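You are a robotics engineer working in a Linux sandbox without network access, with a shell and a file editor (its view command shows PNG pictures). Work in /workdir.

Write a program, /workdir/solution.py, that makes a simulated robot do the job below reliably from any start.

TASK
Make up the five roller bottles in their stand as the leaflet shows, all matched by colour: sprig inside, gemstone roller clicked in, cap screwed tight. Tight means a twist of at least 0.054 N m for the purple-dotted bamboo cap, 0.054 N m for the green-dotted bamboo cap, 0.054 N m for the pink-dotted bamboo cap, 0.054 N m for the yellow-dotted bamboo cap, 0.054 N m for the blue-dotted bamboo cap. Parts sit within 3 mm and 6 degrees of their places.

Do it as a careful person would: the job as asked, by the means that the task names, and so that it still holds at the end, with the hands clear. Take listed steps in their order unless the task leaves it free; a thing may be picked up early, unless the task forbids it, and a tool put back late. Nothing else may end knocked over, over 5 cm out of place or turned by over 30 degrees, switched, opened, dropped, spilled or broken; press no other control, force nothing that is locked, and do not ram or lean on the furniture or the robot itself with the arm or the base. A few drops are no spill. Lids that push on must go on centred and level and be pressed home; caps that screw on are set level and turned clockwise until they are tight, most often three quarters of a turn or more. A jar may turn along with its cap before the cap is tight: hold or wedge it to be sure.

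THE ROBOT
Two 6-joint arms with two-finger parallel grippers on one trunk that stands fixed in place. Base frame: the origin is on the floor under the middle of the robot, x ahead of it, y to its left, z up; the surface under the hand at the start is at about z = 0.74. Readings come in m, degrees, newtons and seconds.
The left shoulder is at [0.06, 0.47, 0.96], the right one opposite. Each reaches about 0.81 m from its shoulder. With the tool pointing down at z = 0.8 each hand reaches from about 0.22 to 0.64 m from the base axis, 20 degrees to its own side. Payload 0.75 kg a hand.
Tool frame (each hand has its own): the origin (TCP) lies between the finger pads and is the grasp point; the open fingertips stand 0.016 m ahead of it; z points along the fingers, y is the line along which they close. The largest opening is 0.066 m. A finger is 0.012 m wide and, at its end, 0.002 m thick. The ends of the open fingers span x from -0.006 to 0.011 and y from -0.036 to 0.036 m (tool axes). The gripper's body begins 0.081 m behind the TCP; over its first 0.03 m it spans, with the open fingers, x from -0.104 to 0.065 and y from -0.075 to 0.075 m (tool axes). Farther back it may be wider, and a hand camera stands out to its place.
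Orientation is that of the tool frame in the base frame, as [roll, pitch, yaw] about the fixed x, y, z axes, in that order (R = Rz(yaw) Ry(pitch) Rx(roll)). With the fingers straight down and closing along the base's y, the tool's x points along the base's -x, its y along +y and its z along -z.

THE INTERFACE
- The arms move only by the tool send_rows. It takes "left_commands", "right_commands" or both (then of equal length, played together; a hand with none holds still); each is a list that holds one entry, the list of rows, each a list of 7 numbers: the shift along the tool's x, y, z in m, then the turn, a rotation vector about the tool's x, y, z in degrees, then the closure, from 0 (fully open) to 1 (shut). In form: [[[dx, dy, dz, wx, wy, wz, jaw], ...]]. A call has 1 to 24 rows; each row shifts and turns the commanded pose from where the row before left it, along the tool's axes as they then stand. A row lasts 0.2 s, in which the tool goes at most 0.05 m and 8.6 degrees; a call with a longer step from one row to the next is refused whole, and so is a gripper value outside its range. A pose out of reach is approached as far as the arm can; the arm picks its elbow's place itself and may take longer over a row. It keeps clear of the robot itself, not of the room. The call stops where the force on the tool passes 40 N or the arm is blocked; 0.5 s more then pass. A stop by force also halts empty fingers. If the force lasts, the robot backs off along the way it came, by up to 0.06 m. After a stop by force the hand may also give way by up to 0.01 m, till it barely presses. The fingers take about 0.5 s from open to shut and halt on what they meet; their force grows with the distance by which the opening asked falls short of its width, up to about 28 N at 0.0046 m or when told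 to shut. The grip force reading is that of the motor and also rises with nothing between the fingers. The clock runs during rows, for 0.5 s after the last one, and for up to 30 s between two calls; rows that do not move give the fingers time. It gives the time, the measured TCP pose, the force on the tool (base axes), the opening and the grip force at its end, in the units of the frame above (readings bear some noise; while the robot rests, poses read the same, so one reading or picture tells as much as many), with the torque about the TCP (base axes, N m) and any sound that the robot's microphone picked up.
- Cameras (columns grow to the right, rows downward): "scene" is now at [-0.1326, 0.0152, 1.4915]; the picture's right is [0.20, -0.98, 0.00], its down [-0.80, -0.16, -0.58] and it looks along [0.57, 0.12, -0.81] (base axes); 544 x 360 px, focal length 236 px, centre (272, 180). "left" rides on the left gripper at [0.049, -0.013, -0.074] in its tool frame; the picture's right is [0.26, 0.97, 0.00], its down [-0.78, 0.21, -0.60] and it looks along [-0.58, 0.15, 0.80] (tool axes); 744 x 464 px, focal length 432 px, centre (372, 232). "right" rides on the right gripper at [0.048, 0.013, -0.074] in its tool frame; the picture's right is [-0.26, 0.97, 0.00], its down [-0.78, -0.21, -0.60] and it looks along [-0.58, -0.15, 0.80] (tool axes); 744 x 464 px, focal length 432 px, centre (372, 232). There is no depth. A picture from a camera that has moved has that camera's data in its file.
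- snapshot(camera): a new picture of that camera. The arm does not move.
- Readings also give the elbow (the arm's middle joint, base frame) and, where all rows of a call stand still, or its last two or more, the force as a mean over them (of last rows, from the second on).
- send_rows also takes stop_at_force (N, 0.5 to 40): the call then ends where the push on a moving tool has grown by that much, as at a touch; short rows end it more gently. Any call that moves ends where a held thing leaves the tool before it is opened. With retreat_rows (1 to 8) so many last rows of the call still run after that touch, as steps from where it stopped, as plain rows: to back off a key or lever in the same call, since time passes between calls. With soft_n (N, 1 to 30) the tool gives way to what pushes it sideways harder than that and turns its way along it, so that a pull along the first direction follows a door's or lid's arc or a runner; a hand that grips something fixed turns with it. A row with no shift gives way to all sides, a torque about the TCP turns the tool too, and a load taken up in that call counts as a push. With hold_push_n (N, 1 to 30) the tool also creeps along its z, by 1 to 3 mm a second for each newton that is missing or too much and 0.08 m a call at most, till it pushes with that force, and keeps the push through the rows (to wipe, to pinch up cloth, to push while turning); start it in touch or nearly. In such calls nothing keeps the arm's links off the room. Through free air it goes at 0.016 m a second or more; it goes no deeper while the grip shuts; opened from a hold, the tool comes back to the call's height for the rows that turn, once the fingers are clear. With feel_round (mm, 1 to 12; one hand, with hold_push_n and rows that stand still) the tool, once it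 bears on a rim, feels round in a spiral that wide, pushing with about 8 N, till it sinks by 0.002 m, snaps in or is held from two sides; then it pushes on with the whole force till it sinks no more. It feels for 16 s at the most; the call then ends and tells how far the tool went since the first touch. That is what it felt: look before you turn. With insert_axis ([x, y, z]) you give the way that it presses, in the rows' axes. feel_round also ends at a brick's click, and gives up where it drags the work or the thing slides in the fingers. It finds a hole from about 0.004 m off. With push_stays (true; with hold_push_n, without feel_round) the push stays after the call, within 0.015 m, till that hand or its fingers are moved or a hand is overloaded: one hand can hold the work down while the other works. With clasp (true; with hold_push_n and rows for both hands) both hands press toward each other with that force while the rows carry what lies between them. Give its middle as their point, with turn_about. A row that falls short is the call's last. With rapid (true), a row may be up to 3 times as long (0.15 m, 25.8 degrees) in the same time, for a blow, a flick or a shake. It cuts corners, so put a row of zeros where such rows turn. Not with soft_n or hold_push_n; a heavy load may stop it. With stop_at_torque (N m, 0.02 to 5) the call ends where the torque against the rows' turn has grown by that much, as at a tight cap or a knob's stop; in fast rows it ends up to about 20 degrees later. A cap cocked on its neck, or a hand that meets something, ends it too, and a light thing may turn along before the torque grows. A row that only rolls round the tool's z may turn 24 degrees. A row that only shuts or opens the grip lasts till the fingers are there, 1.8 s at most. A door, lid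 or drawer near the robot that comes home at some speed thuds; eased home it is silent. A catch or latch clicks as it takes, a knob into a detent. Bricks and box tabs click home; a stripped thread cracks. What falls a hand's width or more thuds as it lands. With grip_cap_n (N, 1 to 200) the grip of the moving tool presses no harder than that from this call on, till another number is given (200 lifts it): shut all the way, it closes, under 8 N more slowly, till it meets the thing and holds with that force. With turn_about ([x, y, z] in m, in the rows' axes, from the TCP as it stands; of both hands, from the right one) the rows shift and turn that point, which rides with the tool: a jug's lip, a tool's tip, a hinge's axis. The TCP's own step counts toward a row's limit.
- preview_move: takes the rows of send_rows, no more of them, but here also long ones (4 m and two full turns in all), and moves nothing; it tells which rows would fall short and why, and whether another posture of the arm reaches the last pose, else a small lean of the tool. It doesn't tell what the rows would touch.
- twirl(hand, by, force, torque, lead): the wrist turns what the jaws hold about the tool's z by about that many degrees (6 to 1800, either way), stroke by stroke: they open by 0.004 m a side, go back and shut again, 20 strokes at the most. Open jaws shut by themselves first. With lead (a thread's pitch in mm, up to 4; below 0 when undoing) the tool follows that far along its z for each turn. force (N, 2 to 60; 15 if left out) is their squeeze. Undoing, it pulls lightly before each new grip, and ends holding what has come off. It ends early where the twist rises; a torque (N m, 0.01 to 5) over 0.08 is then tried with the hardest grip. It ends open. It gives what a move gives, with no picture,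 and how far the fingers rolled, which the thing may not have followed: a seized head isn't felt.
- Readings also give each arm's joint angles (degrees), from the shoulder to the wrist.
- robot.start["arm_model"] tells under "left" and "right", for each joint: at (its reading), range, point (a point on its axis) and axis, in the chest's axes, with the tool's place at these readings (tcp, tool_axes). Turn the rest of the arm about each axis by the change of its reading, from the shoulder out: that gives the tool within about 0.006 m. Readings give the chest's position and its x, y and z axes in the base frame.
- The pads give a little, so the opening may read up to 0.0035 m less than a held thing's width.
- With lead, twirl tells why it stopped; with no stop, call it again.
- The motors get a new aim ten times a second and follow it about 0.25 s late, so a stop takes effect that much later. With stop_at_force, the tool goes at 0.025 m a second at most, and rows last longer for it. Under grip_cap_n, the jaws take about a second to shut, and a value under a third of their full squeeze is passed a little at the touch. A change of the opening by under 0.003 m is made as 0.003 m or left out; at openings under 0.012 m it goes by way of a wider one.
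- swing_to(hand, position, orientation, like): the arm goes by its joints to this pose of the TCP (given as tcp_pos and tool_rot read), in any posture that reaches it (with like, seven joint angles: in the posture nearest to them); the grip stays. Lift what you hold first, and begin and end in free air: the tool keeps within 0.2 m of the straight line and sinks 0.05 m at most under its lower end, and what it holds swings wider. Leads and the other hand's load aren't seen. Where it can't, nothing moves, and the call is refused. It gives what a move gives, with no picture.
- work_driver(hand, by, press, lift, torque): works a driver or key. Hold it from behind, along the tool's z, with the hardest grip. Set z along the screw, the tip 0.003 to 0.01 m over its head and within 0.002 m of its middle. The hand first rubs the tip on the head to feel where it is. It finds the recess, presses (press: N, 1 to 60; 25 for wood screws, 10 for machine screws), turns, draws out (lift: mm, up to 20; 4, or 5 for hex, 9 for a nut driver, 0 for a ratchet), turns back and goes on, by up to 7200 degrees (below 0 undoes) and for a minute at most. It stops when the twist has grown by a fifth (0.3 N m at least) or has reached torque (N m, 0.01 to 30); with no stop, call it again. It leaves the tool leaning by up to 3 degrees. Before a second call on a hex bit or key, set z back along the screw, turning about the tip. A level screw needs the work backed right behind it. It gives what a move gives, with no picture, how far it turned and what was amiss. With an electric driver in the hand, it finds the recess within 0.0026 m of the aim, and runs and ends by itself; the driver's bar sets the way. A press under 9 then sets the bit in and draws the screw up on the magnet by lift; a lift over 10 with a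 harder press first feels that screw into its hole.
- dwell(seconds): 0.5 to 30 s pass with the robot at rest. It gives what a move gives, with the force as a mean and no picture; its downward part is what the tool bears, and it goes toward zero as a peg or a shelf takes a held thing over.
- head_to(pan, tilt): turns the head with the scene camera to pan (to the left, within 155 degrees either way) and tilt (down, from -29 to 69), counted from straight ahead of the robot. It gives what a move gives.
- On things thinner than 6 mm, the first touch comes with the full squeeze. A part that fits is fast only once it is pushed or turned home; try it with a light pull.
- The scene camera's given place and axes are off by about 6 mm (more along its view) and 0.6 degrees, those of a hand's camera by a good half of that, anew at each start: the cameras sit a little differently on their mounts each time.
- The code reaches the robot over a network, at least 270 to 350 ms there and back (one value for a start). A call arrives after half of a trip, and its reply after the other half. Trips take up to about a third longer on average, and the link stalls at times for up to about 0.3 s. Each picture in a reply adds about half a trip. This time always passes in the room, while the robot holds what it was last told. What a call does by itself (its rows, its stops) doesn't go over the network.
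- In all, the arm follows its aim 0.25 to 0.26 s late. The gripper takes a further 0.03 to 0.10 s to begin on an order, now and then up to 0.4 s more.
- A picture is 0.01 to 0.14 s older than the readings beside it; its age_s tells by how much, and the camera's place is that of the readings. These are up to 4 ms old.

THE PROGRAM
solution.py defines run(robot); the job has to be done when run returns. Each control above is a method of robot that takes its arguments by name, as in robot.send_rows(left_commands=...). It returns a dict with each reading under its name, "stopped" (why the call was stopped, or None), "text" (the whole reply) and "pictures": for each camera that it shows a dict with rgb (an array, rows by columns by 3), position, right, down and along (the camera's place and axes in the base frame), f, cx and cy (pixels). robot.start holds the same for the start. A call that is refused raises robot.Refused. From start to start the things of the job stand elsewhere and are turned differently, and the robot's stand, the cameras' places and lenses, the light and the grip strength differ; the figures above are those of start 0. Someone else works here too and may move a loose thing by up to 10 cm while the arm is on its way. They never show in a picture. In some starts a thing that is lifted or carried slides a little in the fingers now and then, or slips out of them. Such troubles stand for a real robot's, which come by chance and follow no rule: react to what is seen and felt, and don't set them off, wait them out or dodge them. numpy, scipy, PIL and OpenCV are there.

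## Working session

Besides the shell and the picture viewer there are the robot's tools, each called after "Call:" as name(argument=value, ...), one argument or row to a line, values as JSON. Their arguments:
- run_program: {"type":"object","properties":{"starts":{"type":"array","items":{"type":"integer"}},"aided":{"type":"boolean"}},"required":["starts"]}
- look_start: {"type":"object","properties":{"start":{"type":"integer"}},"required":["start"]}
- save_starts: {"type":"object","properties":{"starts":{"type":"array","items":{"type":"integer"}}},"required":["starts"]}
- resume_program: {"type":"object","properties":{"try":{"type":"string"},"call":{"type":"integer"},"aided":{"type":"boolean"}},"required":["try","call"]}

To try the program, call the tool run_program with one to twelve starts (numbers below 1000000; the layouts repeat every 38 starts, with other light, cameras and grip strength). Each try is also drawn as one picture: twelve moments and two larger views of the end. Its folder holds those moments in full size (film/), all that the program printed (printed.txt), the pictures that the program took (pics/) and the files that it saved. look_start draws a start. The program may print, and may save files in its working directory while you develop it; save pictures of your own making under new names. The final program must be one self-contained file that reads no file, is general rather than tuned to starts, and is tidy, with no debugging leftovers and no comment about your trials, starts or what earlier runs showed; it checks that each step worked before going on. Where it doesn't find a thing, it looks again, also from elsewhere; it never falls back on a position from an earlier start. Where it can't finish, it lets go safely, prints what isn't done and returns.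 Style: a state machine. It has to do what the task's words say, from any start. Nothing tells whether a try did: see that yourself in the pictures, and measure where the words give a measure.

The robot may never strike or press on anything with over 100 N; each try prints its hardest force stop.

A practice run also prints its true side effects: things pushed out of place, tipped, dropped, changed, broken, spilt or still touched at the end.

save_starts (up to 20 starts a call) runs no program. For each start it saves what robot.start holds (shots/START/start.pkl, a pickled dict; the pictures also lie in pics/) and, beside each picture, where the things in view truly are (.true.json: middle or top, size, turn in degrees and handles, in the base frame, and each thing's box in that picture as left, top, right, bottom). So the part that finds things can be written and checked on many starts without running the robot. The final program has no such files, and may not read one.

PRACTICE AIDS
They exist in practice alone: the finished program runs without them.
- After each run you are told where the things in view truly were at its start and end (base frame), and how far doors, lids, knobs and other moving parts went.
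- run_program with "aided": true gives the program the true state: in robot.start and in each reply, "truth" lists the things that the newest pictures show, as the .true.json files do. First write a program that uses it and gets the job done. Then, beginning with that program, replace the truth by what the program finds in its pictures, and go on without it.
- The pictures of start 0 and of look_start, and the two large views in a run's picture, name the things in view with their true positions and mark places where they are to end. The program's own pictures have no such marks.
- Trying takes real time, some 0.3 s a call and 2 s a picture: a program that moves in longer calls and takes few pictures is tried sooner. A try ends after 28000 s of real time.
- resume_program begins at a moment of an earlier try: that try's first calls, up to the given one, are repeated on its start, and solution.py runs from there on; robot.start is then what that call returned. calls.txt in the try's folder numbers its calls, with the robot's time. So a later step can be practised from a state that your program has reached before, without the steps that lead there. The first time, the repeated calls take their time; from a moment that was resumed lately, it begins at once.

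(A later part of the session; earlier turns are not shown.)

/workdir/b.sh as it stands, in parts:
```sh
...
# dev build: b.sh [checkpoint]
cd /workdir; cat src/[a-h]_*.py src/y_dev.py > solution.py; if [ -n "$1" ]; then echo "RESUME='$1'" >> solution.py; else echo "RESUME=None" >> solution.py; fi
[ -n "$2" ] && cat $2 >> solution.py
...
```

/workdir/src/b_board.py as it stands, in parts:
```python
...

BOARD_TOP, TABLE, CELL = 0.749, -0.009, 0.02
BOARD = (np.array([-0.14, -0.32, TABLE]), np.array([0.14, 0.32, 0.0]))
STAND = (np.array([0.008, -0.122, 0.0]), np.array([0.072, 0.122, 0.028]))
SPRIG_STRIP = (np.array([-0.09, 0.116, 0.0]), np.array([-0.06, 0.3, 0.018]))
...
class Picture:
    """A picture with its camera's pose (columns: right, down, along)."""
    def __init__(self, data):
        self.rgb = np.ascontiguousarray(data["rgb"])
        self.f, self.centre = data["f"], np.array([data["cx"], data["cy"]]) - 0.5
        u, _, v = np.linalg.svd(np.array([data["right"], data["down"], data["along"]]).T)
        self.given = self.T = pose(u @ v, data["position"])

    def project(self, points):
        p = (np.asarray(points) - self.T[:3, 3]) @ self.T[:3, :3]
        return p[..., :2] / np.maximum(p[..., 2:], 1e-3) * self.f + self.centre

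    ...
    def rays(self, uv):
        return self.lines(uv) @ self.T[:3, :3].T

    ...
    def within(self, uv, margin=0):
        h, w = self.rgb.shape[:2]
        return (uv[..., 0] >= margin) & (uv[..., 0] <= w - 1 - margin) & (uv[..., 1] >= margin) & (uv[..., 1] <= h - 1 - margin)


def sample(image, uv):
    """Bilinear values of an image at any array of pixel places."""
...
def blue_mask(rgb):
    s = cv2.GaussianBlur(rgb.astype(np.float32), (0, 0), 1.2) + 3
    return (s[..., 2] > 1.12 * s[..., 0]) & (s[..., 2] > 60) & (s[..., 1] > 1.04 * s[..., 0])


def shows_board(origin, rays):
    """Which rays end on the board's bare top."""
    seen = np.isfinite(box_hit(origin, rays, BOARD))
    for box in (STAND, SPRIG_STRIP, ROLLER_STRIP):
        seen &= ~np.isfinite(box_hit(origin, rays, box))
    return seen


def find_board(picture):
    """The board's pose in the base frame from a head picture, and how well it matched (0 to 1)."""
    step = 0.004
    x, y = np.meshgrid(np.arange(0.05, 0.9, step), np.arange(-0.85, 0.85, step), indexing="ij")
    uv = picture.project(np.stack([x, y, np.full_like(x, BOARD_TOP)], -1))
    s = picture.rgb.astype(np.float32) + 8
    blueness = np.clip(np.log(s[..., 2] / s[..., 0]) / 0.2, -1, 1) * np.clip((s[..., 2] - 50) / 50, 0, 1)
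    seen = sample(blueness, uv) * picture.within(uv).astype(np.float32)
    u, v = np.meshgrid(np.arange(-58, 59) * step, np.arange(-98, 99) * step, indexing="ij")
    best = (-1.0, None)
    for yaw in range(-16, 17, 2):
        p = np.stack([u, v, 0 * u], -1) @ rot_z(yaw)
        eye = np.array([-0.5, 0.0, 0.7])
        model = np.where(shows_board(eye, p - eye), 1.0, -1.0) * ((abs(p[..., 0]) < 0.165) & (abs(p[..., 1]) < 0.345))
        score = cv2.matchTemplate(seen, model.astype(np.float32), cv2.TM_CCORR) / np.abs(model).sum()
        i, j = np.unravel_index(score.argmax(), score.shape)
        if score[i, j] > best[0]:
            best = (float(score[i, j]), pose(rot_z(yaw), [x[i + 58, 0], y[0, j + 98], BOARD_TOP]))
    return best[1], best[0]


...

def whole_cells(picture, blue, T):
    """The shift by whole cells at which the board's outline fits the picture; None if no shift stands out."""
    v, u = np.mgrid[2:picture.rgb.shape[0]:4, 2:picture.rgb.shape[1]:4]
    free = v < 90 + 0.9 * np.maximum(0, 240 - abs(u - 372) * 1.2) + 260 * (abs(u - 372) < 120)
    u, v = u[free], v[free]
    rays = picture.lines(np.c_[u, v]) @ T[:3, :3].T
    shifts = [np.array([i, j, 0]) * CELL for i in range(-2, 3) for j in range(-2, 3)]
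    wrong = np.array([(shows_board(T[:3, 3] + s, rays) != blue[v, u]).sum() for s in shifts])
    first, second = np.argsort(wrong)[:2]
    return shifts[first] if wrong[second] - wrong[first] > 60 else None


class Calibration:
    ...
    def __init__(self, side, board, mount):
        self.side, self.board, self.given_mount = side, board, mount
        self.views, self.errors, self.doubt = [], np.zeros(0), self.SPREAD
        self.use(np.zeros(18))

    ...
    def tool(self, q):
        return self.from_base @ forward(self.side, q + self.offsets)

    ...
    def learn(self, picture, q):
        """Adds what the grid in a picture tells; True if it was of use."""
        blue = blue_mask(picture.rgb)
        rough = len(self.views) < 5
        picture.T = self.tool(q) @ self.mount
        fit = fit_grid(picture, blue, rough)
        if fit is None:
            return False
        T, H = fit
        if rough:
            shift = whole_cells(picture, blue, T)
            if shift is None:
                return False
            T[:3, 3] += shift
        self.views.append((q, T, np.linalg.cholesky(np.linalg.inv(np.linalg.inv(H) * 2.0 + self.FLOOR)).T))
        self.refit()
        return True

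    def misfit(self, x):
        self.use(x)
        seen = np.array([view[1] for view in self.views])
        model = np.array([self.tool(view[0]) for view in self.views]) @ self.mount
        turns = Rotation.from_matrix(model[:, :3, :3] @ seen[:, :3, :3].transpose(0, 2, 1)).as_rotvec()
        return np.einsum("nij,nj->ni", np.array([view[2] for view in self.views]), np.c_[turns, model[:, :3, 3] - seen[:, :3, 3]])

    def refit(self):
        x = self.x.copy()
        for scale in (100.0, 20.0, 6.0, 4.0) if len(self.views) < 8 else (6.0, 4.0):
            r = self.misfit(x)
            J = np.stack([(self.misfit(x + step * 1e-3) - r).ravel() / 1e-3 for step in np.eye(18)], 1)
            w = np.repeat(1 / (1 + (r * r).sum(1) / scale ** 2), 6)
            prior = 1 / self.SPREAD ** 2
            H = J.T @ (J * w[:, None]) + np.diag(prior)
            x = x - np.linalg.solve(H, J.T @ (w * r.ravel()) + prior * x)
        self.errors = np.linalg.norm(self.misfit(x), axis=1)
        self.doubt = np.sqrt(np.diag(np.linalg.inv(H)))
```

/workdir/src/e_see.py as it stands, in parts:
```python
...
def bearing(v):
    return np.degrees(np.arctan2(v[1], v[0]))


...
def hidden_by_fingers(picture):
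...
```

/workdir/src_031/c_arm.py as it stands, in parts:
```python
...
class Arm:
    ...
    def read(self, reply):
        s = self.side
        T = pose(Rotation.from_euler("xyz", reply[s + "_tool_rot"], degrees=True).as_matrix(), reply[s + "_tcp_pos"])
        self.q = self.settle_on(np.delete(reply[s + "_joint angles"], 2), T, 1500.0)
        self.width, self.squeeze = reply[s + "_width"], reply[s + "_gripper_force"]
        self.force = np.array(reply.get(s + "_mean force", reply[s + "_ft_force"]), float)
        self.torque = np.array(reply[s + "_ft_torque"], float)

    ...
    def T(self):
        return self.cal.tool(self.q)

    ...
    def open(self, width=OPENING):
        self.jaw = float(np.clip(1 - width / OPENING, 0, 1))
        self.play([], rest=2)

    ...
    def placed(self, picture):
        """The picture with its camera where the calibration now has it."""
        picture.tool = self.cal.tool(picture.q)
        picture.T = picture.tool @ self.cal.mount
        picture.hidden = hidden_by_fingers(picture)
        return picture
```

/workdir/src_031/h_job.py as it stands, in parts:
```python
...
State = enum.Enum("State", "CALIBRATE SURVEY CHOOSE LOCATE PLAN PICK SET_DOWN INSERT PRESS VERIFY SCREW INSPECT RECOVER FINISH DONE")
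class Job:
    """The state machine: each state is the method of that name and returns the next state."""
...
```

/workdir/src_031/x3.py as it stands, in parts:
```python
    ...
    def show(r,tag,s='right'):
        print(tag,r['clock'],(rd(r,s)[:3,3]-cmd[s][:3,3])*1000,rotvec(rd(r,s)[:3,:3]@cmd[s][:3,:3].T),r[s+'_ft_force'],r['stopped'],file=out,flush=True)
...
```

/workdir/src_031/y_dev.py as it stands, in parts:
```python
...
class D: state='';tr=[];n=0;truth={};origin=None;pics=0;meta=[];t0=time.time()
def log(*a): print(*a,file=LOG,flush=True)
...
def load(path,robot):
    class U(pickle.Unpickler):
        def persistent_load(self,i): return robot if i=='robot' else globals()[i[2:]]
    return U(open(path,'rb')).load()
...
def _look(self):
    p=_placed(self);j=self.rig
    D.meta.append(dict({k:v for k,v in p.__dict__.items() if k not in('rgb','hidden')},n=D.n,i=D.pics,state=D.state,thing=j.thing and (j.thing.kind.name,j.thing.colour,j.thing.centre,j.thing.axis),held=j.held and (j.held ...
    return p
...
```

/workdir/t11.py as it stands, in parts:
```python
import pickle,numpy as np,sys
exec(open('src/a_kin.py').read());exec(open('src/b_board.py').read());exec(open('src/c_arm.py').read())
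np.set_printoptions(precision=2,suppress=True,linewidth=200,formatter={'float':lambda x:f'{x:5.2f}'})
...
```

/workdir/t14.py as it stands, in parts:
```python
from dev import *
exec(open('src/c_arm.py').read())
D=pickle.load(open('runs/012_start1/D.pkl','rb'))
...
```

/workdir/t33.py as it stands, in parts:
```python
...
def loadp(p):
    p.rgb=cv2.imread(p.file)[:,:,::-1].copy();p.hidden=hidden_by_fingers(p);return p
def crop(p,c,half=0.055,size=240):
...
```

View /workdir/v/a.png

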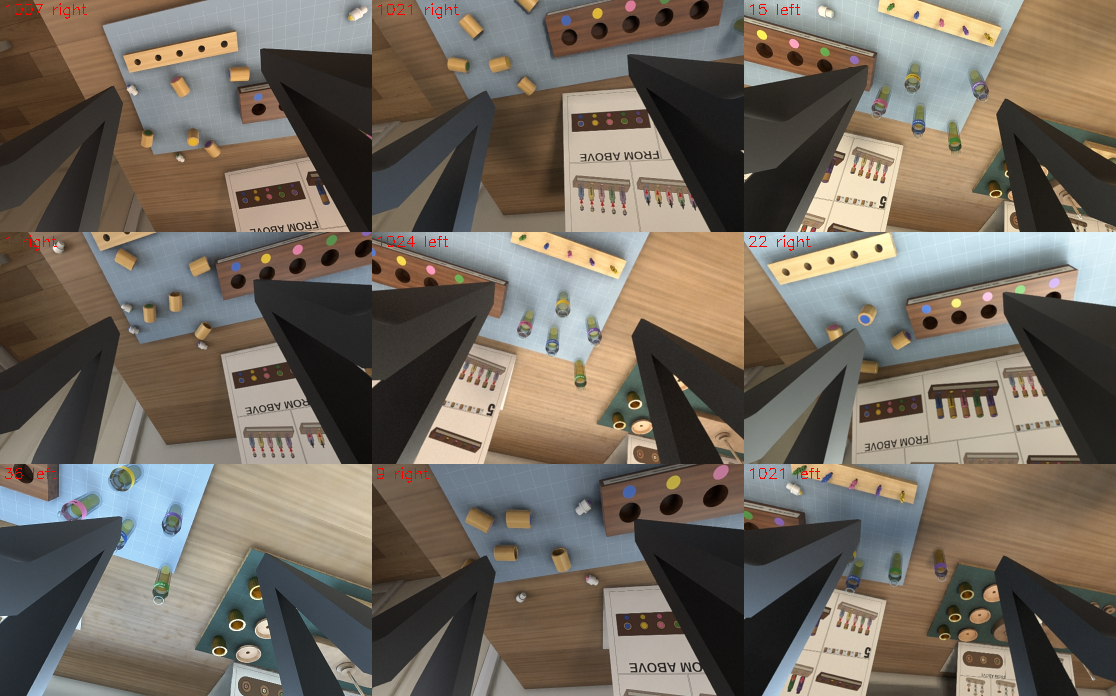

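```bash
cd /workdir; python - <<'EOF'
p='src/b_board.py';s=open(p).read()
s=s.replace('''BOARD_TOP, TABLE, CELL = 0.749, -0.009, 0.02
''','''BOARD_TOP, TABLE, CELL = 0.749, -0.009, 0.02
BOARD_TINT = np.array([0.865, 1.0, 1.12])
''')
s=s.replace('''        self.rgb = np.ascontiguousarray(data["rgb"])
''','''        self.raw = self.rgb = np.ascontiguousarray(data["rgb"])
''')
s=s.replace('''    def project(self, points):''','''    def balance(self, gains):
        """Takes out the camera's colour cast; burnt-out pixels stay white."""
        level = np.arange(256.0)[:, None]
        table = level * (gains + (1 - gains) * (level / 255) ** 6)
        self.rgb = cv2.LUT(self.raw, np.clip(np.round(table), 0, 255).astype(np.uint8)[None])

    def project(self, points):''')
s=s.replace('''    s = cv2.GaussianBlur(rgb.astype(np.float32), (0, 0), 1.2) + 3
    return (s[..., 2] > 1.12 * s[..., 0]) & (s[..., 2] > 60) & (s[..., 1] > 1.04 * s[..., 0])
''','''    red, green, blue = cv2.split(cv2.GaussianBlur(rgb.astype(np.float32), (0, 0), 1.2) + 3)
    return ((blue > 1.1 * red) & (blue > 60) & (green > 1.03 * red)) | ((blue > 245) & (blue > red - 2))
''')
s=s.replace('''    blueness = np.clip(np.log(s[..., 2] / s[..., 0]) / 0.2, -1, 1) * np.clip((s[..., 2] - 50) / 50, 0, 1)
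    seen = sample(blueness, uv) * picture.within(uv).astype(np.float32)
''','''    blueness, weight = sample(np.log(s[..., 2] / s[..., 0]), uv), sample(np.clip((s[..., 2] - 50) / 40, 0, 1), uv) * picture.within(uv)
    wood, blue = np.percentile(blueness[weight > 0.5], (35, 93))
    seen = (np.clip((blueness - (wood + blue) / 2) / 0.15, -1, 1) * weight).astype(np.float32)
''')
s=s.replace('''def whole_cells(picture, blue, T):
    """The shift by whole cells at which the board's outline fits the picture; None if no shift stands out."""
    v, u = np.mgrid[2:picture.rgb.shape[0]:4, 2:picture.rgb.shape[1]:4]
    free = v < 90 + 0.9 * np.maximum(0, 240 - abs(u - 372) * 1.2) + 260 * (abs(u - 372) < 120)
    u, v = u[free], v[free]
''','''def beside_fingers(picture):
    """Columns and rows of a thin spread of the pixels that the open fingers leave free."""
    v, u = np.mgrid[2:picture.rgb.shape[0]:4, 2:picture.rgb.shape[1]:4]
    free = v < 90 + 0.9 * np.maximum(0, 240 - abs(u - 372) * 1.2) + 260 * (abs(u - 372) < 120)
    return u[free], v[free]


def board_colours(picture):
    """The well exposed pixels in which the board should show."""
    u, v = beside_fingers(picture)
    rgb = picture.raw[v, u][shows_board(picture.T[:3, 3], picture.rays(np.c_[u, v]))].astype(float)
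    return rgb[(rgb.max(1) < 240) & (rgb.min(1) > 50) & (rgb[:, 2] > 0.9 * rgb[:, 0])]


def whole_cells(picture, blue, T):
    """The shift by whole cells at which the board's outline fits the picture; None if no shift stands out."""
    u, v = beside_fingers(picture)
''')
s=s.replace('''        self.views, self.errors, self.doubt = [], np.zeros(0), self.SPREAD
''','''        self.views, self.colours, self.gains = [], np.zeros((0, 3)), np.ones(3)
''')
s=s.replace('''        blue = blue_mask(picture.rgb)
        rough = len(self.views) < 5
        picture.T = self.tool(q) @ self.mount
''','''        picture.T = self.tool(q) @ self.mount
        if len(self.views) < 12:
            self.colours = np.vstack([self.colours, board_colours(picture)])
            if len(self.colours) > 300:
                self.gains = BOARD_TINT / np.median(self.colours / self.colours[:, 1:2], 0)
        picture.balance(self.gains)
        blue, rough = blue_mask(picture.rgb), len(self.views) < 5
''')
s=s.replace('''        self.errors = np.linalg.norm(self.misfit(x), axis=1)
        self.doubt = np.sqrt(np.diag(np.linalg.inv(H)))
''','''        self.errors = np.linalg.norm(self.misfit(x), axis=1)
''')
open(p,'w').write(s)
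p='src/c_arm.py';s=open(p).read()
s=s.replace('''        picture.hidden = hidden_by_fingers(picture)
''','''        picture.hidden = hidden_by_fingers(picture)
        picture.balance(self.cal.gains)
''')
open(p,'w').write(s)
p='src/y_dev.py';s=open(p).read()
s=s.replace("if k not in('rgb','hidden')},n=D.n,","if k not in('rgb','raw','hidden')},gains=self.cal.gains,n=D.n,")
open(p,'w').write(s)
p='t33.py';s=open(p).read()
s=s.replace("p.rgb=cv2.imread(p.file)[:,:,::-1].copy();p.hidden","p.raw=p.rgb=cv2.imread(p.file)[:,:,::-1].copy();p.balance(getattr(p,'gains',np.ones(3)));p.hidden")
open(p,'w').write(s)
EOF
cat > t41.py <<'EOF'
from dev import *
R=[]
for d in sorted(glob.glob('shots/*'),key=lambda d:int(d.split('/')[1])):
    n=int(d.split('/')[1]);s=pickle.load(open(d+'/start.pkl','rb'))
    B,m=find_board(Picture(s['pictures']['scene']));p=B[:2,3];e=p-(np.round((p-[0.425,-0.015])/0.05)*0.05+[0.425,-0.015])
    R.append((n,m,*e*1000,bearing(B[:3,0])))
R=np.array(R);print(np.percentile(R[:,1:],[0,5,50,95,100],axis=0));print(R[np.argsort(R[:,1])[:5]])
EOF
python t41.py
cat > src/x30.py <<'EOF'
def _choose(self):
    for a in self.arms: log('CAL',a.side,a.cal.gains*10,len(a.cal.views),a.cal.errors,a.cal.x[15:])
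    return State.DONE
Job.choose=_choose
Job.recover=_choose
EOF
./b.sh "" src/x30.py
```

```text
[[  0.61 -13.   -19.     0.  ]
 [  0.67 -11.    -9.     0.  ]
 [  0.75   3.    -1.     0.  ]
 [  0.79  17.3    7.3    0.  ]
 [  0.8   21.    17.     2.  ]]
[[1037.      0.61   -5.     -9.      0.  ]
 [1035.      0.63   19.    -13.      0.  ]
 [1019.      0.65   -5.     -5.      0.  ]
 [1021.      0.66    1.     -7.      0.  ]
 [  32.      0.68    3.     -1.      0.  ]]
```

Call:
run_program(
  starts=[22,8,1019,1013,1007,1021,36,1035,15,1004,1037,30],
  aided=true,
)

```text
start 22: the program ran to its end; ended at 149 s after 64 calls; force stops 0; side effects: none; picture: runs/044_start22/film.png
truly, at the start (base frame, m): lavender roller bottle middle [0.453, 0.351, 0.793], turned 41.0 degrees; rosemary roller bottle middle [0.522, 0.409, 0.784], turned -152.0 degrees; heather roller bottle middle [0.616, 0.198, 0.751], turned -90.0 degrees; goldenrod roller bottle middle [0.384, 0.263, 0.793], turned -23.0 degrees; cornflower roller bottle middle [0.546, 0.276, 0.793], turned 140.0 degrees; purple-dotted bamboo cap middle [0.502, -0.117, 0.76], turned 23.0 degrees; green-dotted bamboo cap middle [0.515, -0.24, 0.764], turned -90.0 degrees; pink-dotted bamboo cap middle [0.466, -0.227, 0.761], turned -103.0 degrees; yellow-dotted bamboo cap middle [0.55, -0.198, 0.761], turned -20.0 degrees; blue-dotted bamboo cap middle [0.44, -0.155, 0.764], turned -90.0 degrees; roller bottle stand middle [0.465, 0.035, 0.763], turned -90.0 degrees; blue work board middle [0.425, 0.035, 0.753], turned -90.0 degrees; candle cup middle [0.53, 0.495, 0.766], turned -90.0 degrees; candle cup middle [0.61, 0.495, 0.766], turned -90.0 degrees; drip dish middle [0.53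, 0.57, 0.756], turned -90.0 degrees; cream candle middle [0.52, 0.648, 0.799], turned -90.0 degrees
truly, at the end (base frame, m): lavender roller bottle middle [0.453, 0.351, 0.793], turned 41.0 degrees; lavender sprig middle [0.35, 0.279, 0.78], turned -90.0 degrees; rosemary roller bottle middle [0.522, 0.409, 0.784], turned -152.0 degrees; rosemary sprig middle [0.35, 0.171, 0.78], turned -90.0 degrees; heather roller bottle middle [0.616, 0.198, 0.751], turned -90.0 degrees; heather sprig middle [0.35, 0.243, 0.78], turned -90.0 degrees; goldenrod roller bottle middle [0.384, 0.263, 0.793], turned -23.0 degrees; goldenrod sprig middle [0.35, 0.315, 0.78], turned -90.0 degrees; cornflower roller bottle middle [0.546, 0.276, 0.793], turned 140.0 degrees; cornflower sprig middle [0.35, 0.207, 0.78], turned -90.0 degrees; amethyst roller ball middle [0.362, 0.119, 0.756], turned 157.0 degrees; purple-dotted bamboo cap middle [0.502, -0.117, 0.76], turned 23.0 degrees; jade roller ball middle [0.276, -0.136, 0.747], turned -180.0 degrees; green-dotted bamboo cap middle [0.515, -0.24, 0.764], turned -90.0 degrees; rose quartz roller ball middle [0.287, -0.249, 0.756], turned 130.0 degrees; pink-dotted bamboo cap middle [0.466, -0.227, 0.761], turned -103.0 degrees

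start 8: the program ran to its end; ended at 143 s after 63 calls; force stops 0; side effects: none; picture: runs/044_start8/film.png
truly, at the start (base frame, m): lavender roller bottle middle [0.502, 0.33, 0.793], turned 62.0 degrees; lavender sprig middle [0.4, 0.279, 0.78], turned -90.0 degrees; rosemary roller bottle middle [0.552, 0.339, 0.793], turned 3.0 degrees; rosemary sprig middle [0.4, 0.171, 0.78], turned -90.0 degrees; heather roller bottle middle [0.56, 0.2, 0.793], turned -88.0 degrees; heather sprig middle [0.4, 0.243, 0.78], turned -90.0 degrees; goldenrod roller bottle middle [0.443, 0.192, 0.793], turned 46.0 degrees; goldenrod sprig middle [0.4, 0.315, 0.78], turned -90.0 degrees; cornflower roller bottle middle [0.606, 0.235, 0.793], turned -177.0 degrees; cornflower sprig middle [0.4, 0.207, 0.78], turned -90.0 degrees; purple-dotted bamboo cap middle [0.603, -0.127, 0.76], turned 60.0 degrees; jade roller ball middle [0.351, -0.149, 0.756], turned 112.0 degrees; green-dotted bamboo cap middle [0.609, -0.233, 0.76], turned 73.0 degrees; pink-dotted bamboo cap middle [0.439, -0.254, 0.761], turned 80.0 degrees; citrine roller ball middle [0.302, -0.268, 0.747], turned 172.0 degrees; yellow-dotted bamboo cap middle [0.545, -0.149, 0.761], turned 84.0 degrees
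truly, at the end (base frame, m): lavender roller bottle middle [0.502, 0.33, 0.793], turned 62.0 degrees; lavender sprig middle [0.4, 0.279, 0.78], turned -90.0 degrees; rosemary roller bottle middle [0.552, 0.339, 0.793], turned 3.0 degrees; rosemary sprig middle [0.4, 0.171, 0.78], turned -90.0 degrees; heather roller bottle middle [0.56, 0.2, 0.793], turned -88.0 degrees; heather sprig middle [0.4, 0.243, 0.78], turned -90.0 degrees; goldenrod roller bottle middle [0.443, 0.192, 0.793], turned 46.0 degrees; goldenrod sprig middle [0.4, 0.315, 0.78], turned -90.0 degrees; cornflower roller bottle middle [0.606, 0.235, 0.793], turned -177.0 degrees; cornflower sprig middle [0.4, 0.207, 0.78], turned -90.0 degrees; amethyst roller ball middle [0.315, -0.124, 0.747], turned 127.0 degrees; purple-dotted bamboo cap middle [0.603, -0.127, 0.76], turned 60.0 degrees; jade roller ball middle [0.351, -0.149, 0.756], turned 112.0 degrees; green-dotted bamboo cap middle [0.609, -0.233, 0.76], turned 73.0 degrees; rose quartz roller ball middle [0.52, -0.295, 0.747], turned -116.0 degrees; pink-dotted bamboo cap middle [0.439, -0.254, 0.761], turned 80.0 degrees

start 1019: the program ran to its end; ended at 148 s after 64 calls; force stops 0; side effects: none; picture: runs/044_start1019/film.png
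truly, at the start (base frame, m): lavender roller bottle middle [0.495, 0.285, 0.793], turned -110.0 degrees; lavender sprig middle [0.4, 0.279, 0.78], turned -90.0 degrees; rosemary roller bottle middle [0.587, 0.301, 0.793], turned 49.0 degrees; rosemary sprig middle [0.4, 0.171, 0.78], turned -90.0 degrees; heather roller bottle middle [0.606, 0.187, 0.793], turned -63.0 degrees; heather sprig middle [0.4, 0.243, 0.78], turned -90.0 degrees; goldenrod roller bottle middle [0.496, 0.236, 0.793], turned -119.0 degrees; goldenrod sprig middle [0.4, 0.315, 0.78], turned -90.0 degrees; cornflower roller bottle middle [0.606, 0.24, 0.793], turned -41.0 degrees; cornflower sprig middle [0.4, 0.207, 0.78], turned -90.0 degrees; amethyst roller ball middle [0.34, -0.007, 0.756], turned 179.0 degrees; purple-dotted bamboo cap middle [0.614, -0.116, 0.76], turned 46.0 degrees; green-dotted bamboo cap middle [0.605, -0.279, 0.76], turned -41.0 degrees; rose quartz roller ball middle [0.532, -0.296, 0.747], turned -62.0 degrees; pink-dotted bamboo cap middle [0.452, -0.234, 0.761], turned 3.0 degrees; citrine roller ball middle [0.644, -0.209, 0.747], turned -120.0 degrees
truly, at the end (base frame, m): lavender roller bottle middle [0.495, 0.285, 0.793], turned -110.0 degrees; lavender sprig middle [0.4, 0.279, 0.78], turned -90.0 degrees; rosemary roller bottle middle [0.587, 0.301, 0.793], turned 49.0 degrees; rosemary sprig middle [0.4, 0.171, 0.78], turned -90.0 degrees; heather roller bottle middle [0.606, 0.187, 0.793], turned -63.0 degrees; heather sprig middle [0.4, 0.243, 0.78], turned -90.0 degrees; goldenrod roller bottle middle [0.496, 0.236, 0.793], turned -119.0 degrees; goldenrod sprig middle [0.4, 0.315, 0.78], turned -90.0 degrees; cornflower roller bottle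 middle [0.606, 0.24, 0.793], turned -41.0 degrees; cornflower sprig middle [0.4, 0.207, 0.78], turned -90.0 degrees; purple-dotted bamboo cap middle [0.614, -0.116, 0.76], turned 46.0 degrees; green-dotted bamboo cap middle [0.605, -0.279, 0.76], turned -41.0 degrees; rose quartz roller ball middle [0.532, -0.296, 0.747], turned -62.0 degrees; pink-dotted bamboo cap middle [0.452, -0.234, 0.761], turned 3.0 degrees; citrine roller ball middle [0.644, -0.209, 0.747], turned -120.0 degrees; yellow-dotted bamboo cap middle [0.562, -0.193, 0.761], turned 61.0 degrees

start 1013: the program ran to its end; ended at 144 s after 63 calls; force stops 0; side effects: none; picture: runs/044_start1013/film.png
truly, at the start (base frame, m): lavender roller bottle middle [0.459, 0.252, 0.793], turned -149.0 degrees; lavender sprig middle [0.4, 0.229, 0.78], turned -90.0 degrees; rosemary roller bottle middle [0.607, 0.26, 0.793], turned -72.0 degrees; rosemary sprig middle [0.4, 0.121, 0.78], turned -90.0 degrees; heather roller bottle middle [0.595, 0.132, 0.793], turned 0.0 degrees; heather sprig middle [0.4, 0.193, 0.78], turned -90.0 degrees; goldenrod roller bottle middle [0.49, 0.175, 0.793], turned -77.0 degrees; goldenrod sprig middle [0.4, 0.265, 0.78], turned -90.0 degrees; cornflower roller bottle middle [0.595, 0.198, 0.793], turned -173.0 degrees; cornflower sprig middle [0.4, 0.157, 0.78], turned -90.0 degrees; amethyst roller ball middle [0.407, -0.389, 0.747], turned -1.0 degrees; purple-dotted bamboo cap middle [0.56, -0.18, 0.764], turned -90.0 degrees; jade roller ball middle [0.453, 0.048, 0.756], turned 121.0 degrees; green-dotted bamboo cap middle [0.577, -0.36, 0.752], turned 116.0 degrees; rose quartz roller ball middle [0.355, -0.384, 0.747], turned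 -109.0 degrees; pink-dotted bamboo cap middle [0.482, -0.295, 0.761], turned -89.0 degrees
truly, at the end (base frame, m): lavender roller bottle middle [0.459, 0.252, 0.793], turned -149.0 degrees; lavender sprig middle [0.4, 0.229, 0.78], turned -90.0 degrees; rosemary roller bottle middle [0.607, 0.26, 0.793], turned -72.0 degrees; rosemary sprig middle [0.4, 0.121, 0.78], turned -90.0 degrees; heather roller bottle middle [0.595, 0.132, 0.793], turned 0.0 degrees; heather sprig middle [0.4, 0.193, 0.78], turned -90.0 degrees; goldenrod roller bottle middle [0.49, 0.175, 0.793], turned -77.0 degrees; goldenrod sprig middle [0.4, 0.265, 0.78], turned -90.0 degrees; cornflower roller bottle middle [0.595, 0.198, 0.793], turned -173.0 degrees; cornflower sprig middle [0.4, 0.157, 0.78], turned -90.0 degrees; purple-dotted bamboo cap middle [0.56, -0.18, 0.764], turned -90.0 degrees; jade roller ball middle [0.453, 0.048, 0.756], turned 121.0 degrees; green-dotted bamboo cap middle [0.577, -0.36, 0.752], turned 116.0 degrees; pink-dotted bamboo cap middle [0.482, -0.295, 0.761], turned -89.0 degrees; citrine roller ball middle [0.596, -0.186, 0.756], turned -77.0 degrees; yellow-dotted bamboo cap middle [0.534, -0.228, 0.761], turned 76.0 degrees

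start 1007: the program ran to its end; ended at 152 s after 64 calls; force stops 0; side effects: none; picture: runs/044_start1007/film.png
truly, at the start (base frame, m): lavender roller bottle middle [0.472, 0.362, 0.793], turned -137.0 degrees; lavender sprig middle [0.4, 0.329, 0.78], turned -90.0 degrees; rosemary roller bottle middle [0.563, 0.381, 0.793], turned 57.0 degrees; rosemary sprig middle [0.4, 0.221, 0.78], turned -90.0 degrees; heather roller bottle middle [0.589, 0.172, 0.793], turned 168.0 degrees; heather sprig middle [0.4, 0.293, 0.78], turned -90.0 degrees; goldenrod roller bottle middle [0.49, 0.275, 0.793], turned -77.0 degrees; goldenrod sprig middle [0.4, 0.365, 0.78], turned -90.0 degrees; cornflower roller bottle middle [0.604, 0.337, 0.793], turned 86.0 degrees; cornflower sprig middle [0.4, 0.257, 0.78], turned -90.0 degrees; purple-dotted bamboo cap middle [0.61, -0.102, 0.76], turned 114.0 degrees; jade roller ball middle [0.636, -0.179, 0.747], turned -73.0 degrees; green-dotted bamboo cap middle [0.558, -0.229, 0.761], turned 66.0 degrees; pink-dotted bamboo cap middle [0.457, -0.135, 0.761], turned 107.0 degrees; citrine roller ball middle [0.397, 0.14, 0.756], turned -139.0 degrees; yellow-dotted bamboo cap middle [0.57, -0.135, 0.764], turned -90.0 degrees
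truly, at the end (base frame, m): lavender roller bottle middle [0.472, 0.362, 0.793], turned -137.0 degrees; lavender sprig middle [0.4, 0.329, 0.78], turned -90.0 degrees; rosemary roller bottle middle [0.563, 0.381, 0.793], turned 57.0 degrees; rosemary sprig middle [0.4, 0.221, 0.78], turned -90.0 degrees; heather roller bottle middle [0.589, 0.172, 0.793], turned 168.0 degrees; heather sprig middle [0.4, 0.293, 0.78], turned -90.0 degrees; goldenrod roller bottle middle [0.49, 0.275, 0.793], turned -77.0 degrees; goldenrod sprig middle [0.4, 0.365, 0.78], turned -90.0 degrees; cornflower roller bottle middle [0.604, 0.337, 0.793], turned 86.0 degrees; cornflower sprig middle [0.4, 0.257, 0.78], turned -90.0 degrees; amethyst roller ball middle [0.458, 0.054, 0.756], turned -79.0 degrees; purple-dotted bamboo cap middle [0.61, -0.102, 0.76], turned 114.0 degrees; jade roller ball middle [0.636, -0.179, 0.747], turned -73.0 degrees; green-dotted bamboo cap middle [0.558, -0.229, 0.761], turned 66.0 degrees; pink-dotted bamboo cap middle [0.457, -0.135, 0.761], turned 107.0 degrees; yellow-dotted bamboo cap middle [0.57, -0.135, 0.764], turned -90.0 degrees

start 1021: the program ran to its end; ended at 146 s after 63 calls; force stops 0; side effects: none; picture: runs/044_start1021/film.png
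truly, at the start (base frame, m): lavender roller bottle middle [0.461, 0.16, 0.784], turned 149.0 degrees; lavender sprig middle [0.35, 0.029, 0.78], turned -90.0 degrees; rosemary roller bottle middle [0.484, 0.078, 0.793], turned 92.0 degrees; rosemary sprig middle [0.35, -0.079, 0.78], turned -90.0 degrees; heather roller bottle middle [0.51, -0.05, 0.793], turned -88.0 degrees; heather sprig middle [0.35, -0.007, 0.78], turned -90.0 degrees; goldenrod roller bottle middle [0.46, -0.006, 0.793], turned -25.0 degrees; goldenrod sprig middle [0.35, 0.065, 0.78], turned -90.0 degrees; cornflower roller bottle middle [0.52, 0.005, 0.793], turned -66.0 degrees; cornflower sprig middle [0.35, -0.043, 0.78], turned -90.0 degrees; purple-dotted bamboo cap middle [0.544, -0.403, 0.761], turned -58.0 degrees; green-dotted bamboo cap middle [0.482, -0.51, 0.761], turned -21.0 degrees; pink-dotted bamboo cap middle [0.425, -0.459, 0.761], turned -66.0 degrees; citrine roller ball middle [0.393, -0.102, 0.756], turned -12.0 degrees; yellow-dotted bamboo cap middle [0.495, -0.436, 0.761], turned 3.0 degrees; blue-dotted bamboo cap middle [0.406, -0.36, 0.761], turned -56.0 degrees
truly, at the end (base frame, m): lavender roller bottle middle [0.461, 0.16, 0.784], turned 149.0 degrees; lavender sprig middle [0.35, 0.029, 0.78], turned -90.0 degrees; rosemary roller bottle middle [0.484, 0.078, 0.793], turned 92.0 degrees; rosemary sprig middle [0.35, -0.079, 0.78], turned -90.0 degrees; heather roller bottle middle [0.51, -0.05, 0.793], turned -88.0 degrees; heather sprig middle [0.35, -0.007, 0.78], turned -90.0 degrees; goldenrod roller bottle middle [0.46, -0.006, 0.793], turned -25.0 degrees; cornflower roller bottle middle [0.52, 0.005, 0.793], turned -66.0 degrees; cornflower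 sprig middle [0.35, -0.043, 0.78], turned -90.0 degrees; purple-dotted bamboo cap middle [0.544, -0.403, 0.761], turned -58.0 degrees; jade roller ball middle [0.399, -0.257, 0.756], turned -73.0 degrees; green-dotted bamboo cap middle [0.482, -0.51, 0.761], turned -21.0 degrees; pink-dotted bamboo cap middle [0.425, -0.459, 0.761], turned -66.0 degrees; citrine roller ball middle [0.393, -0.102, 0.756], turned -12.0 degrees; yellow-dotted bamboo cap middle [0.495, -0.436, 0.761], turned 3.0 degrees; lapis roller ball middle [0.301, -0.329, 0.756], turned 79.0 degrees

start 36: the program ran to its end; ended at 146 s after 64 calls; force stops 0; side effects: none; picture: runs/044_start36/film.png
truly, at the start (base frame, m): lavender roller bottle middle [0.506, 0.375, 0.793], turned 12.0 degrees; rosemary roller bottle middle [0.61, 0.389, 0.793], turned -36.0 degrees; heather roller bottle middle [0.532, 0.258, 0.793], turned -31.0 degrees; goldenrod roller bottle middle [0.476, 0.308, 0.793], turned 85.0 degrees; cornflower roller bottle middle [0.551, 0.313, 0.793], turned -63.0 degrees; amethyst roller ball middle [0.379, -0.28, 0.747], turned -143.0 degrees; purple-dotted bamboo cap middle [0.536, -0.093, 0.76], turned 84.0 degrees; jade roller ball middle [0.455, -0.271, 0.747], turned -76.0 degrees; green-dotted bamboo cap middle [0.594, -0.263, 0.752], turned -162.0 degrees; pink-dotted bamboo cap middle [0.53, -0.273, 0.752], turned -60.0 degrees; yellow-dotted bamboo cap middle [0.602, -0.111, 0.761], turned 64.0 degrees; blue-dotted bamboo cap middle [0.485, -0.071, 0.761], turned 3.0 degrees; blue work board middle [0.475, 0.085, 0.753], turned -90.0 degrees; roller bottle stand middle [0.515, 0.085, 0.763], turned -90.0 degrees; candle cup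 middle [0.58, 0.545, 0.766], turned -90.0 degrees; candle cup middle [0.66, 0.545, 0.766], turned -90.0 degrees
truly, at the end (base frame, m): lavender roller bottle middle [0.506, 0.375, 0.793], turned 12.0 degrees; lavender sprig middle [0.4, 0.329, 0.78], turned -90.0 degrees; rosemary roller bottle middle [0.61, 0.389, 0.793], turned -36.0 degrees; rosemary sprig middle [0.4, 0.221, 0.78], turned -90.0 degrees; heather roller bottle middle [0.532, 0.258, 0.793], turned -31.0 degrees; heather sprig middle [0.4, 0.293, 0.78], turned -90.0 degrees; goldenrod roller bottle middle [0.476, 0.308, 0.793], turned 85.0 degrees; goldenrod sprig middle [0.4, 0.365, 0.78], turned -90.0 degrees; cornflower roller bottle middle [0.551, 0.313, 0.793], turned -63.0 degrees; cornflower sprig middle [0.4, 0.257, 0.78], turned -90.0 degrees; purple-dotted bamboo cap middle [0.536, -0.093, 0.76], turned 84.0 degrees; green-dotted bamboo cap middle [0.594, -0.263, 0.752], turned -162.0 degrees; pink-dotted bamboo cap middle [0.53, -0.273, 0.752], turned -60.0 degrees; yellow-dotted bamboo cap middle [0.602, -0.111, 0.761], turned 64.0 degrees; blue-dotted bamboo cap middle [0.485, -0.071, 0.761], turned 3.0 degrees; blue work board middle [0.475, 0.085, 0.753], turned -90.0 degrees

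start 1035: the program ran to its end; ended at 143 s after 62 calls; force stops 0; side effects: none; picture: runs/044_start1035/film.png
truly, at the start (base frame, m): lavender roller bottle middle [0.389, 0.427, 0.793], turned 5.0 degrees; rosemary roller bottle middle [0.432, 0.513, 0.751], turned 180.0 degrees; heather roller bottle middle [0.485, 0.261, 0.793], turned 4.0 degrees; goldenrod roller bottle middle [0.381, 0.305, 0.793], turned 39.0 degrees; cornflower roller bottle middle [0.498, 0.335, 0.793], turned 66.0 degrees; amethyst roller ball middle [0.41, -0.009, 0.756], turned 41.0 degrees; purple-dotted bamboo cap middle [0.481, -0.056, 0.761], turned 94.0 degrees; jade roller ball middle [0.271, -0.216, 0.747], turned -153.0 degrees; green-dotted bamboo cap middle [0.474, -0.209, 0.755], turned -112.0 degrees; rose quartz roller ball middle [0.54, -0.017, 0.747], turned -28.0 degrees; pink-dotted bamboo cap middle [0.396, -0.148, 0.761], turned -44.0 degrees; citrine roller ball middle [0.358, 0.06, 0.756], turned -112.0 degrees; yellow-dotted bamboo cap middle [0.453, -0.134, 0.761], turned -12.0 degrees; lapis roller ball middle [0.558, -0.15, 0.747], turned 24.0 degrees; blue-dotted bamboo cap middle [0.406, -0.095, 0.761], turned -14.0 degrees; blue work board middle [0.375, 0.135, 0.753], turned -90.0 degrees
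truly, at the end (base frame, m): lavender roller bottle middle [0.389, 0.427, 0.793], turned 5.0 degrees; lavender sprig middle [0.3, 0.379, 0.78], turned -90.0 degrees; rosemary roller bottle middle [0.432, 0.513, 0.751], turned 180.0 degrees; rosemary sprig middle [0.3, 0.271, 0.78], turned -90.0 degrees; heather roller bottle middle [0.485, 0.261, 0.793], turned 4.0 degrees; heather sprig middle [0.3, 0.343, 0.78], turned -90.0 degrees; goldenrod roller bottle middle [0.381, 0.305, 0.793], turned 39.0 degrees; goldenrod sprig middle [0.3, 0.415, 0.78], turned -90.0 degrees; cornflower roller bottle middle [0.498, 0.335, 0.793], turned 66.0 degrees; cornflower sprig middle [0.3, 0.307, 0.78], turned -90.0 degrees; amethyst roller ball middle [0.41, -0.009, 0.756], turned 41.0 degrees; purple-dotted bamboo cap middle [0.481, -0.056, 0.761], turned 94.0 degrees; jade roller ball middle [0.271, -0.216, 0.747], turned -153.0 degrees; green-dotted bamboo cap middle [0.474, -0.209, 0.755], turned -112.0 degrees; rose quartz roller ball middle [0.54, -0.017, 0.747], turned -28.0 degrees; pink-dotted bamboo cap middle [0.396, -0.148, 0.761], turned -44.0 degrees

start 15: the program ran to its end; ended at 144 s after 64 calls; force stops 0; side effects: none; picture: runs/044_start15/film.png
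truly, at the start (base frame, m): lavender roller bottle middle [0.422, 0.179, 0.793], turned -64.0 degrees; lavender sprig middle [0.35, 0.129, 0.78], turned -90.0 degrees; rosemary roller bottle middle [0.54, 0.18, 0.793], turned 56.0 degrees; rosemary sprig middle [0.35, 0.021, 0.78], turned -90.0 degrees; heather roller bottle middle [0.498, 0.033, 0.793], turned 2.0 degrees; heather sprig middle [0.35, 0.093, 0.78], turned -90.0 degrees; goldenrod roller bottle middle [0.44, 0.075, 0.793], turned -77.0 degrees; goldenrod sprig middle [0.35, 0.165, 0.78], turned -90.0 degrees; cornflower roller bottle middle [0.52, 0.105, 0.793], turned -66.0 degrees; cornflower sprig middle [0.35, 0.057, 0.78], turned -90.0 degrees; purple-dotted bamboo cap middle [0.496, -0.296, 0.761], turned -152.0 degrees; green-dotted bamboo cap middle [0.555, -0.454, 0.752], turned 36.0 degrees; rose quartz roller ball middle [0.391, -0.077, 0.756], turned -167.0 degrees; pink-dotted bamboo cap middle [0.422, -0.419, 0.761], turned 104.0 degrees; citrine roller ball middle [0.402, -0.283, 0.756], turned -123.0 degrees; yellow-dotted bamboo cap middle [0.557, -0.375, 0.76], turned -48.0 degrees
truly, at the end (base frame, m): lavender roller bottle middle [0.422, 0.179, 0.793], turned -64.0 degrees; lavender sprig middle [0.35, 0.129, 0.78], turned -90.0 degrees; rosemary roller bottle middle [0.54, 0.18, 0.793], turned 56.0 degrees; rosemary sprig middle [0.35, 0.021, 0.78], turned -90.0 degrees; heather roller bottle middle [0.498, 0.033, 0.793], turned 2.0 degrees; heather sprig middle [0.35, 0.093, 0.78], turned -90.0 degrees; goldenrod roller bottle middle [0.44, 0.075, 0.793], turned -77.0 degrees; goldenrod sprig middle [0.35, 0.165, 0.78], turned -90.0 degrees; cornflower roller bottle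 middle [0.52, 0.105, 0.793], turned -66.0 degrees; cornflower sprig middle [0.35, 0.057, 0.78], turned -90.0 degrees; purple-dotted bamboo cap middle [0.496, -0.296, 0.761], turned -152.0 degrees; green-dotted bamboo cap middle [0.555, -0.454, 0.752], turned 36.0 degrees; rose quartz roller ball middle [0.391, -0.077, 0.756], turned -167.0 degrees; pink-dotted bamboo cap middle [0.422, -0.419, 0.761], turned 104.0 degrees; citrine roller ball middle [0.402, -0.283, 0.756], turned -123.0 degrees; yellow-dotted bamboo cap middle [0.557, -0.375, 0.76], turned -48.0 degrees

start 1004: the program ran to its end; ended at 149 s after 64 calls; force stops 0; side effects: none; picture: runs/044_start1004/film.png
truly, at the start (base frame, m): lavender roller bottle middle [0.44, 0.26, 0.793], turned -86.0 degrees; rosemary roller bottle middle [0.595, 0.411, 0.784], turned 8.0 degrees; heather roller bottle middle [0.579, 0.211, 0.793], turned 58.0 degrees; goldenrod roller bottle middle [0.511, 0.223, 0.793], turned 13.0 degrees; goldenrod sprig middle [0.4, 0.315, 0.78], turned -90.0 degrees; cornflower roller bottle middle [0.553, 0.284, 0.793], turned 12.0 degrees; amethyst roller ball middle [0.404, 0.022, 0.756], turned -84.0 degrees; purple-dotted bamboo cap middle [0.56, -0.13, 0.764], turned -90.0 degrees; green-dotted bamboo cap middle [0.574, -0.243, 0.761], turned 95.0 degrees; pink-dotted bamboo cap middle [0.516, -0.18, 0.761], turned 9.0 degrees; citrine roller ball middle [0.646, -0.117, 0.747], turned 35.0 degrees; yellow-dotted bamboo cap middle [0.674, -0.19, 0.752], turned 176.0 degrees; blue-dotted bamboo cap middle [0.454, -0.163, 0.761], turned 40.0 degrees; blue work board middle [0.475, 0.035, 0.753], turned -90.0 degrees; roller bottle stand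 middle [0.515, 0.035, 0.763], turned -90.0 degrees; candle cup middle [0.58, 0.495, 0.766], turned -90.0 degrees
truly, at the end (base frame, m): lavender roller bottle middle [0.44, 0.26, 0.793], turned -86.0 degrees; lavender sprig middle [0.4, 0.279, 0.78], turned -90.0 degrees; rosemary roller bottle middle [0.595, 0.411, 0.784], turned 8.0 degrees; rosemary sprig middle [0.4, 0.171, 0.78], turned -90.0 degrees; heather roller bottle middle [0.579, 0.211, 0.793], turned 58.0 degrees; heather sprig middle [0.4, 0.243, 0.78], turned -90.0 degrees; goldenrod roller bottle middle [0.511, 0.223, 0.793], turned 13.0 degrees; goldenrod sprig middle [0.4, 0.315, 0.78], turned -90.0 degrees; cornflower roller bottle middle [0.553, 0.284, 0.793], turned 12.0 degrees; cornflower sprig middle [0.4, 0.207, 0.78], turned -90.0 degrees; purple-dotted bamboo cap middle [0.56, -0.13, 0.764], turned -90.0 degrees; jade roller ball middle [0.539, -0.321, 0.747], turned 160.0 degrees; green-dotted bamboo cap middle [0.574, -0.243, 0.761], turned 95.0 degrees; pink-dotted bamboo cap middle [0.516, -0.18, 0.761], turned 9.0 degrees; citrine roller ball middle [0.646, -0.117, 0.747], turned 35.0 degrees; yellow-dotted bamboo cap middle [0.674, -0.19, 0.752], turned 176.0 degrees

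start 1037: the program ran to its end; ended at 146 s after 64 calls; force stops 0; side effects: none; picture: runs/044_start1037/film.png
truly, at the start (base frame, m): lavender roller bottle middle [0.489, 0.402, 0.793], turned -8.0 degrees; lavender sprig middle [0.4, 0.379, 0.78], turned -90.0 degrees; rosemary roller bottle middle [0.582, 0.427, 0.793], turned 83.0 degrees; rosemary sprig middle [0.4, 0.271, 0.78], turned -90.0 degrees; heather roller bottle middle [0.582, 0.27, 0.793], turned 45.0 degrees; heather sprig middle [0.4, 0.343, 0.78], turned -90.0 degrees; goldenrod roller bottle middle [0.528, 0.304, 0.793], turned 130.0 degrees; goldenrod sprig middle [0.4, 0.415, 0.78], turned -90.0 degrees; cornflower roller bottle middle [0.611, 0.379, 0.793], turned -57.0 degrees; cornflower sprig middle [0.4, 0.307, 0.78], turned -90.0 degrees; amethyst roller ball middle [0.451, 0.172, 0.756], turned -102.0 degrees; purple-dotted bamboo cap middle [0.587, -0.027, 0.761], turned -45.0 degrees; jade roller ball middle [0.439, -0.134, 0.756], turned -91.0 degrees; green-dotted bamboo cap middle [0.549, -0.232, 0.752], turned -178.0 degrees; rose quartz roller ball middle [0.533, -0.083, 0.756], turned -74.0 degrees; pink-dotted bamboo cap middle [0.493, -0.201, 0.752], turned -91.0 degrees
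truly, at the end (base frame, m): lavender roller bottle middle [0.489, 0.402, 0.793], turned -8.0 degrees; lavender sprig middle [0.4, 0.379, 0.78], turned -90.0 degrees; rosemary roller bottle middle [0.582, 0.427, 0.793], turned 83.0 degrees; rosemary sprig middle [0.4, 0.271, 0.78], turned -90.0 degrees; heather roller bottle middle [0.582, 0.27, 0.793], turned 45.0 degrees; heather sprig middle [0.4, 0.343, 0.78], turned -90.0 degrees; goldenrod roller bottle middle [0.528, 0.304, 0.793], turned 130.0 degrees; goldenrod sprig middle [0.4, 0.415, 0.78], turned -90.0 degrees; cornflower roller bottle middle [0.611, 0.379, 0.793], turned -57.0 degrees; cornflower sprig middle [0.4, 0.307, 0.78], turned -90.0 degrees; purple-dotted bamboo cap middle [0.587, -0.027, 0.761], turned -45.0 degrees; jade roller ball middle [0.439, -0.134, 0.756], turned -91.0 degrees; green-dotted bamboo cap middle [0.549, -0.232, 0.752], turned -178.0 degrees; rose quartz roller ball middle [0.533, -0.083, 0.756], turned -74.0 degrees; pink-dotted bamboo cap middle [0.493, -0.201, 0.752], turned -91.0 degrees; citrine roller ball middle [0.53, -0.123, 0.756], turned -75.0 degrees

start 30: the program ran to its end; ended at 144 s after 64 calls; force stops 0; side effects: none; picture: runs/044_start30/film.png
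truly, at the start (base frame, m): lavender roller bottle middle [0.455, 0.326, 0.793], turned 161.0 degrees; lavender sprig middle [0.35, 0.329, 0.78], turned -90.0 degrees; rosemary roller bottle middle [0.531, 0.374, 0.793], turned 162.0 degrees; rosemary sprig middle [0.35, 0.221, 0.78], turned -90.0 degrees; heather roller bottle middle [0.551, 0.209, 0.793], turned -144.0 degrees; heather sprig middle [0.35, 0.293, 0.78], turned -90.0 degrees; goldenrod roller bottle middle [0.446, 0.243, 0.793], turned 83.0 degrees; goldenrod sprig middle [0.35, 0.365, 0.78], turned -90.0 degrees; cornflower roller bottle middle [0.52, 0.305, 0.793], turned -66.0 degrees; cornflower sprig middle [0.35, 0.257, 0.78], turned -90.0 degrees; amethyst roller ball middle [0.419, -0.14, 0.756], turned -32.0 degrees; purple-dotted bamboo cap middle [0.51, -0.08, 0.764], turned -90.0 degrees; jade roller ball middle [0.476, -0.099, 0.756], turned 16.0 degrees; green-dotted bamboo cap middle [0.512, -0.254, 0.752], turned 174.0 degrees; rose quartz roller ball middle [0.36, -0.265, 0.747], turned -132.0 degrees; pink-dotted bamboo cap middle [0.401, -0.209, 0.761], turned 52.0 degrees
truly, at the end (base frame, m): lavender roller bottle middle [0.455, 0.326, 0.793], turned 161.0 degrees; lavender sprig middle [0.35, 0.329, 0.78], turned -90.0 degrees; rosemary roller bottle middle [0.531, 0.374, 0.793], turned 162.0 degrees; rosemary sprig middle [0.35, 0.221, 0.78], turned -90.0 degrees; heather roller bottle middle [0.551, 0.209, 0.793], turned -144.0 degrees; heather sprig middle [0.35, 0.293, 0.78], turned -90.0 degrees; goldenrod roller bottle middle [0.446, 0.243, 0.793], turned 83.0 degrees; goldenrod sprig middle [0.35, 0.365, 0.78], turned -90.0 degrees; cornflower roller bottle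 middle [0.52, 0.305, 0.793], turned -66.0 degrees; cornflower sprig middle [0.35, 0.257, 0.78], turned -90.0 degrees; amethyst roller ball middle [0.419, -0.14, 0.756], turned -32.0 degrees; purple-dotted bamboo cap middle [0.51, -0.08, 0.764], turned -90.0 degrees; jade roller ball middle [0.476, -0.099, 0.756], turned 16.0 degrees; green-dotted bamboo cap middle [0.512, -0.254, 0.752], turned 174.0 degrees; rose quartz roller ball middle [0.36, -0.265, 0.747], turned -132.0 degrees; pink-dotted bamboo cap middle [0.401, -0.209, 0.761], turned 52.0 degrees
```

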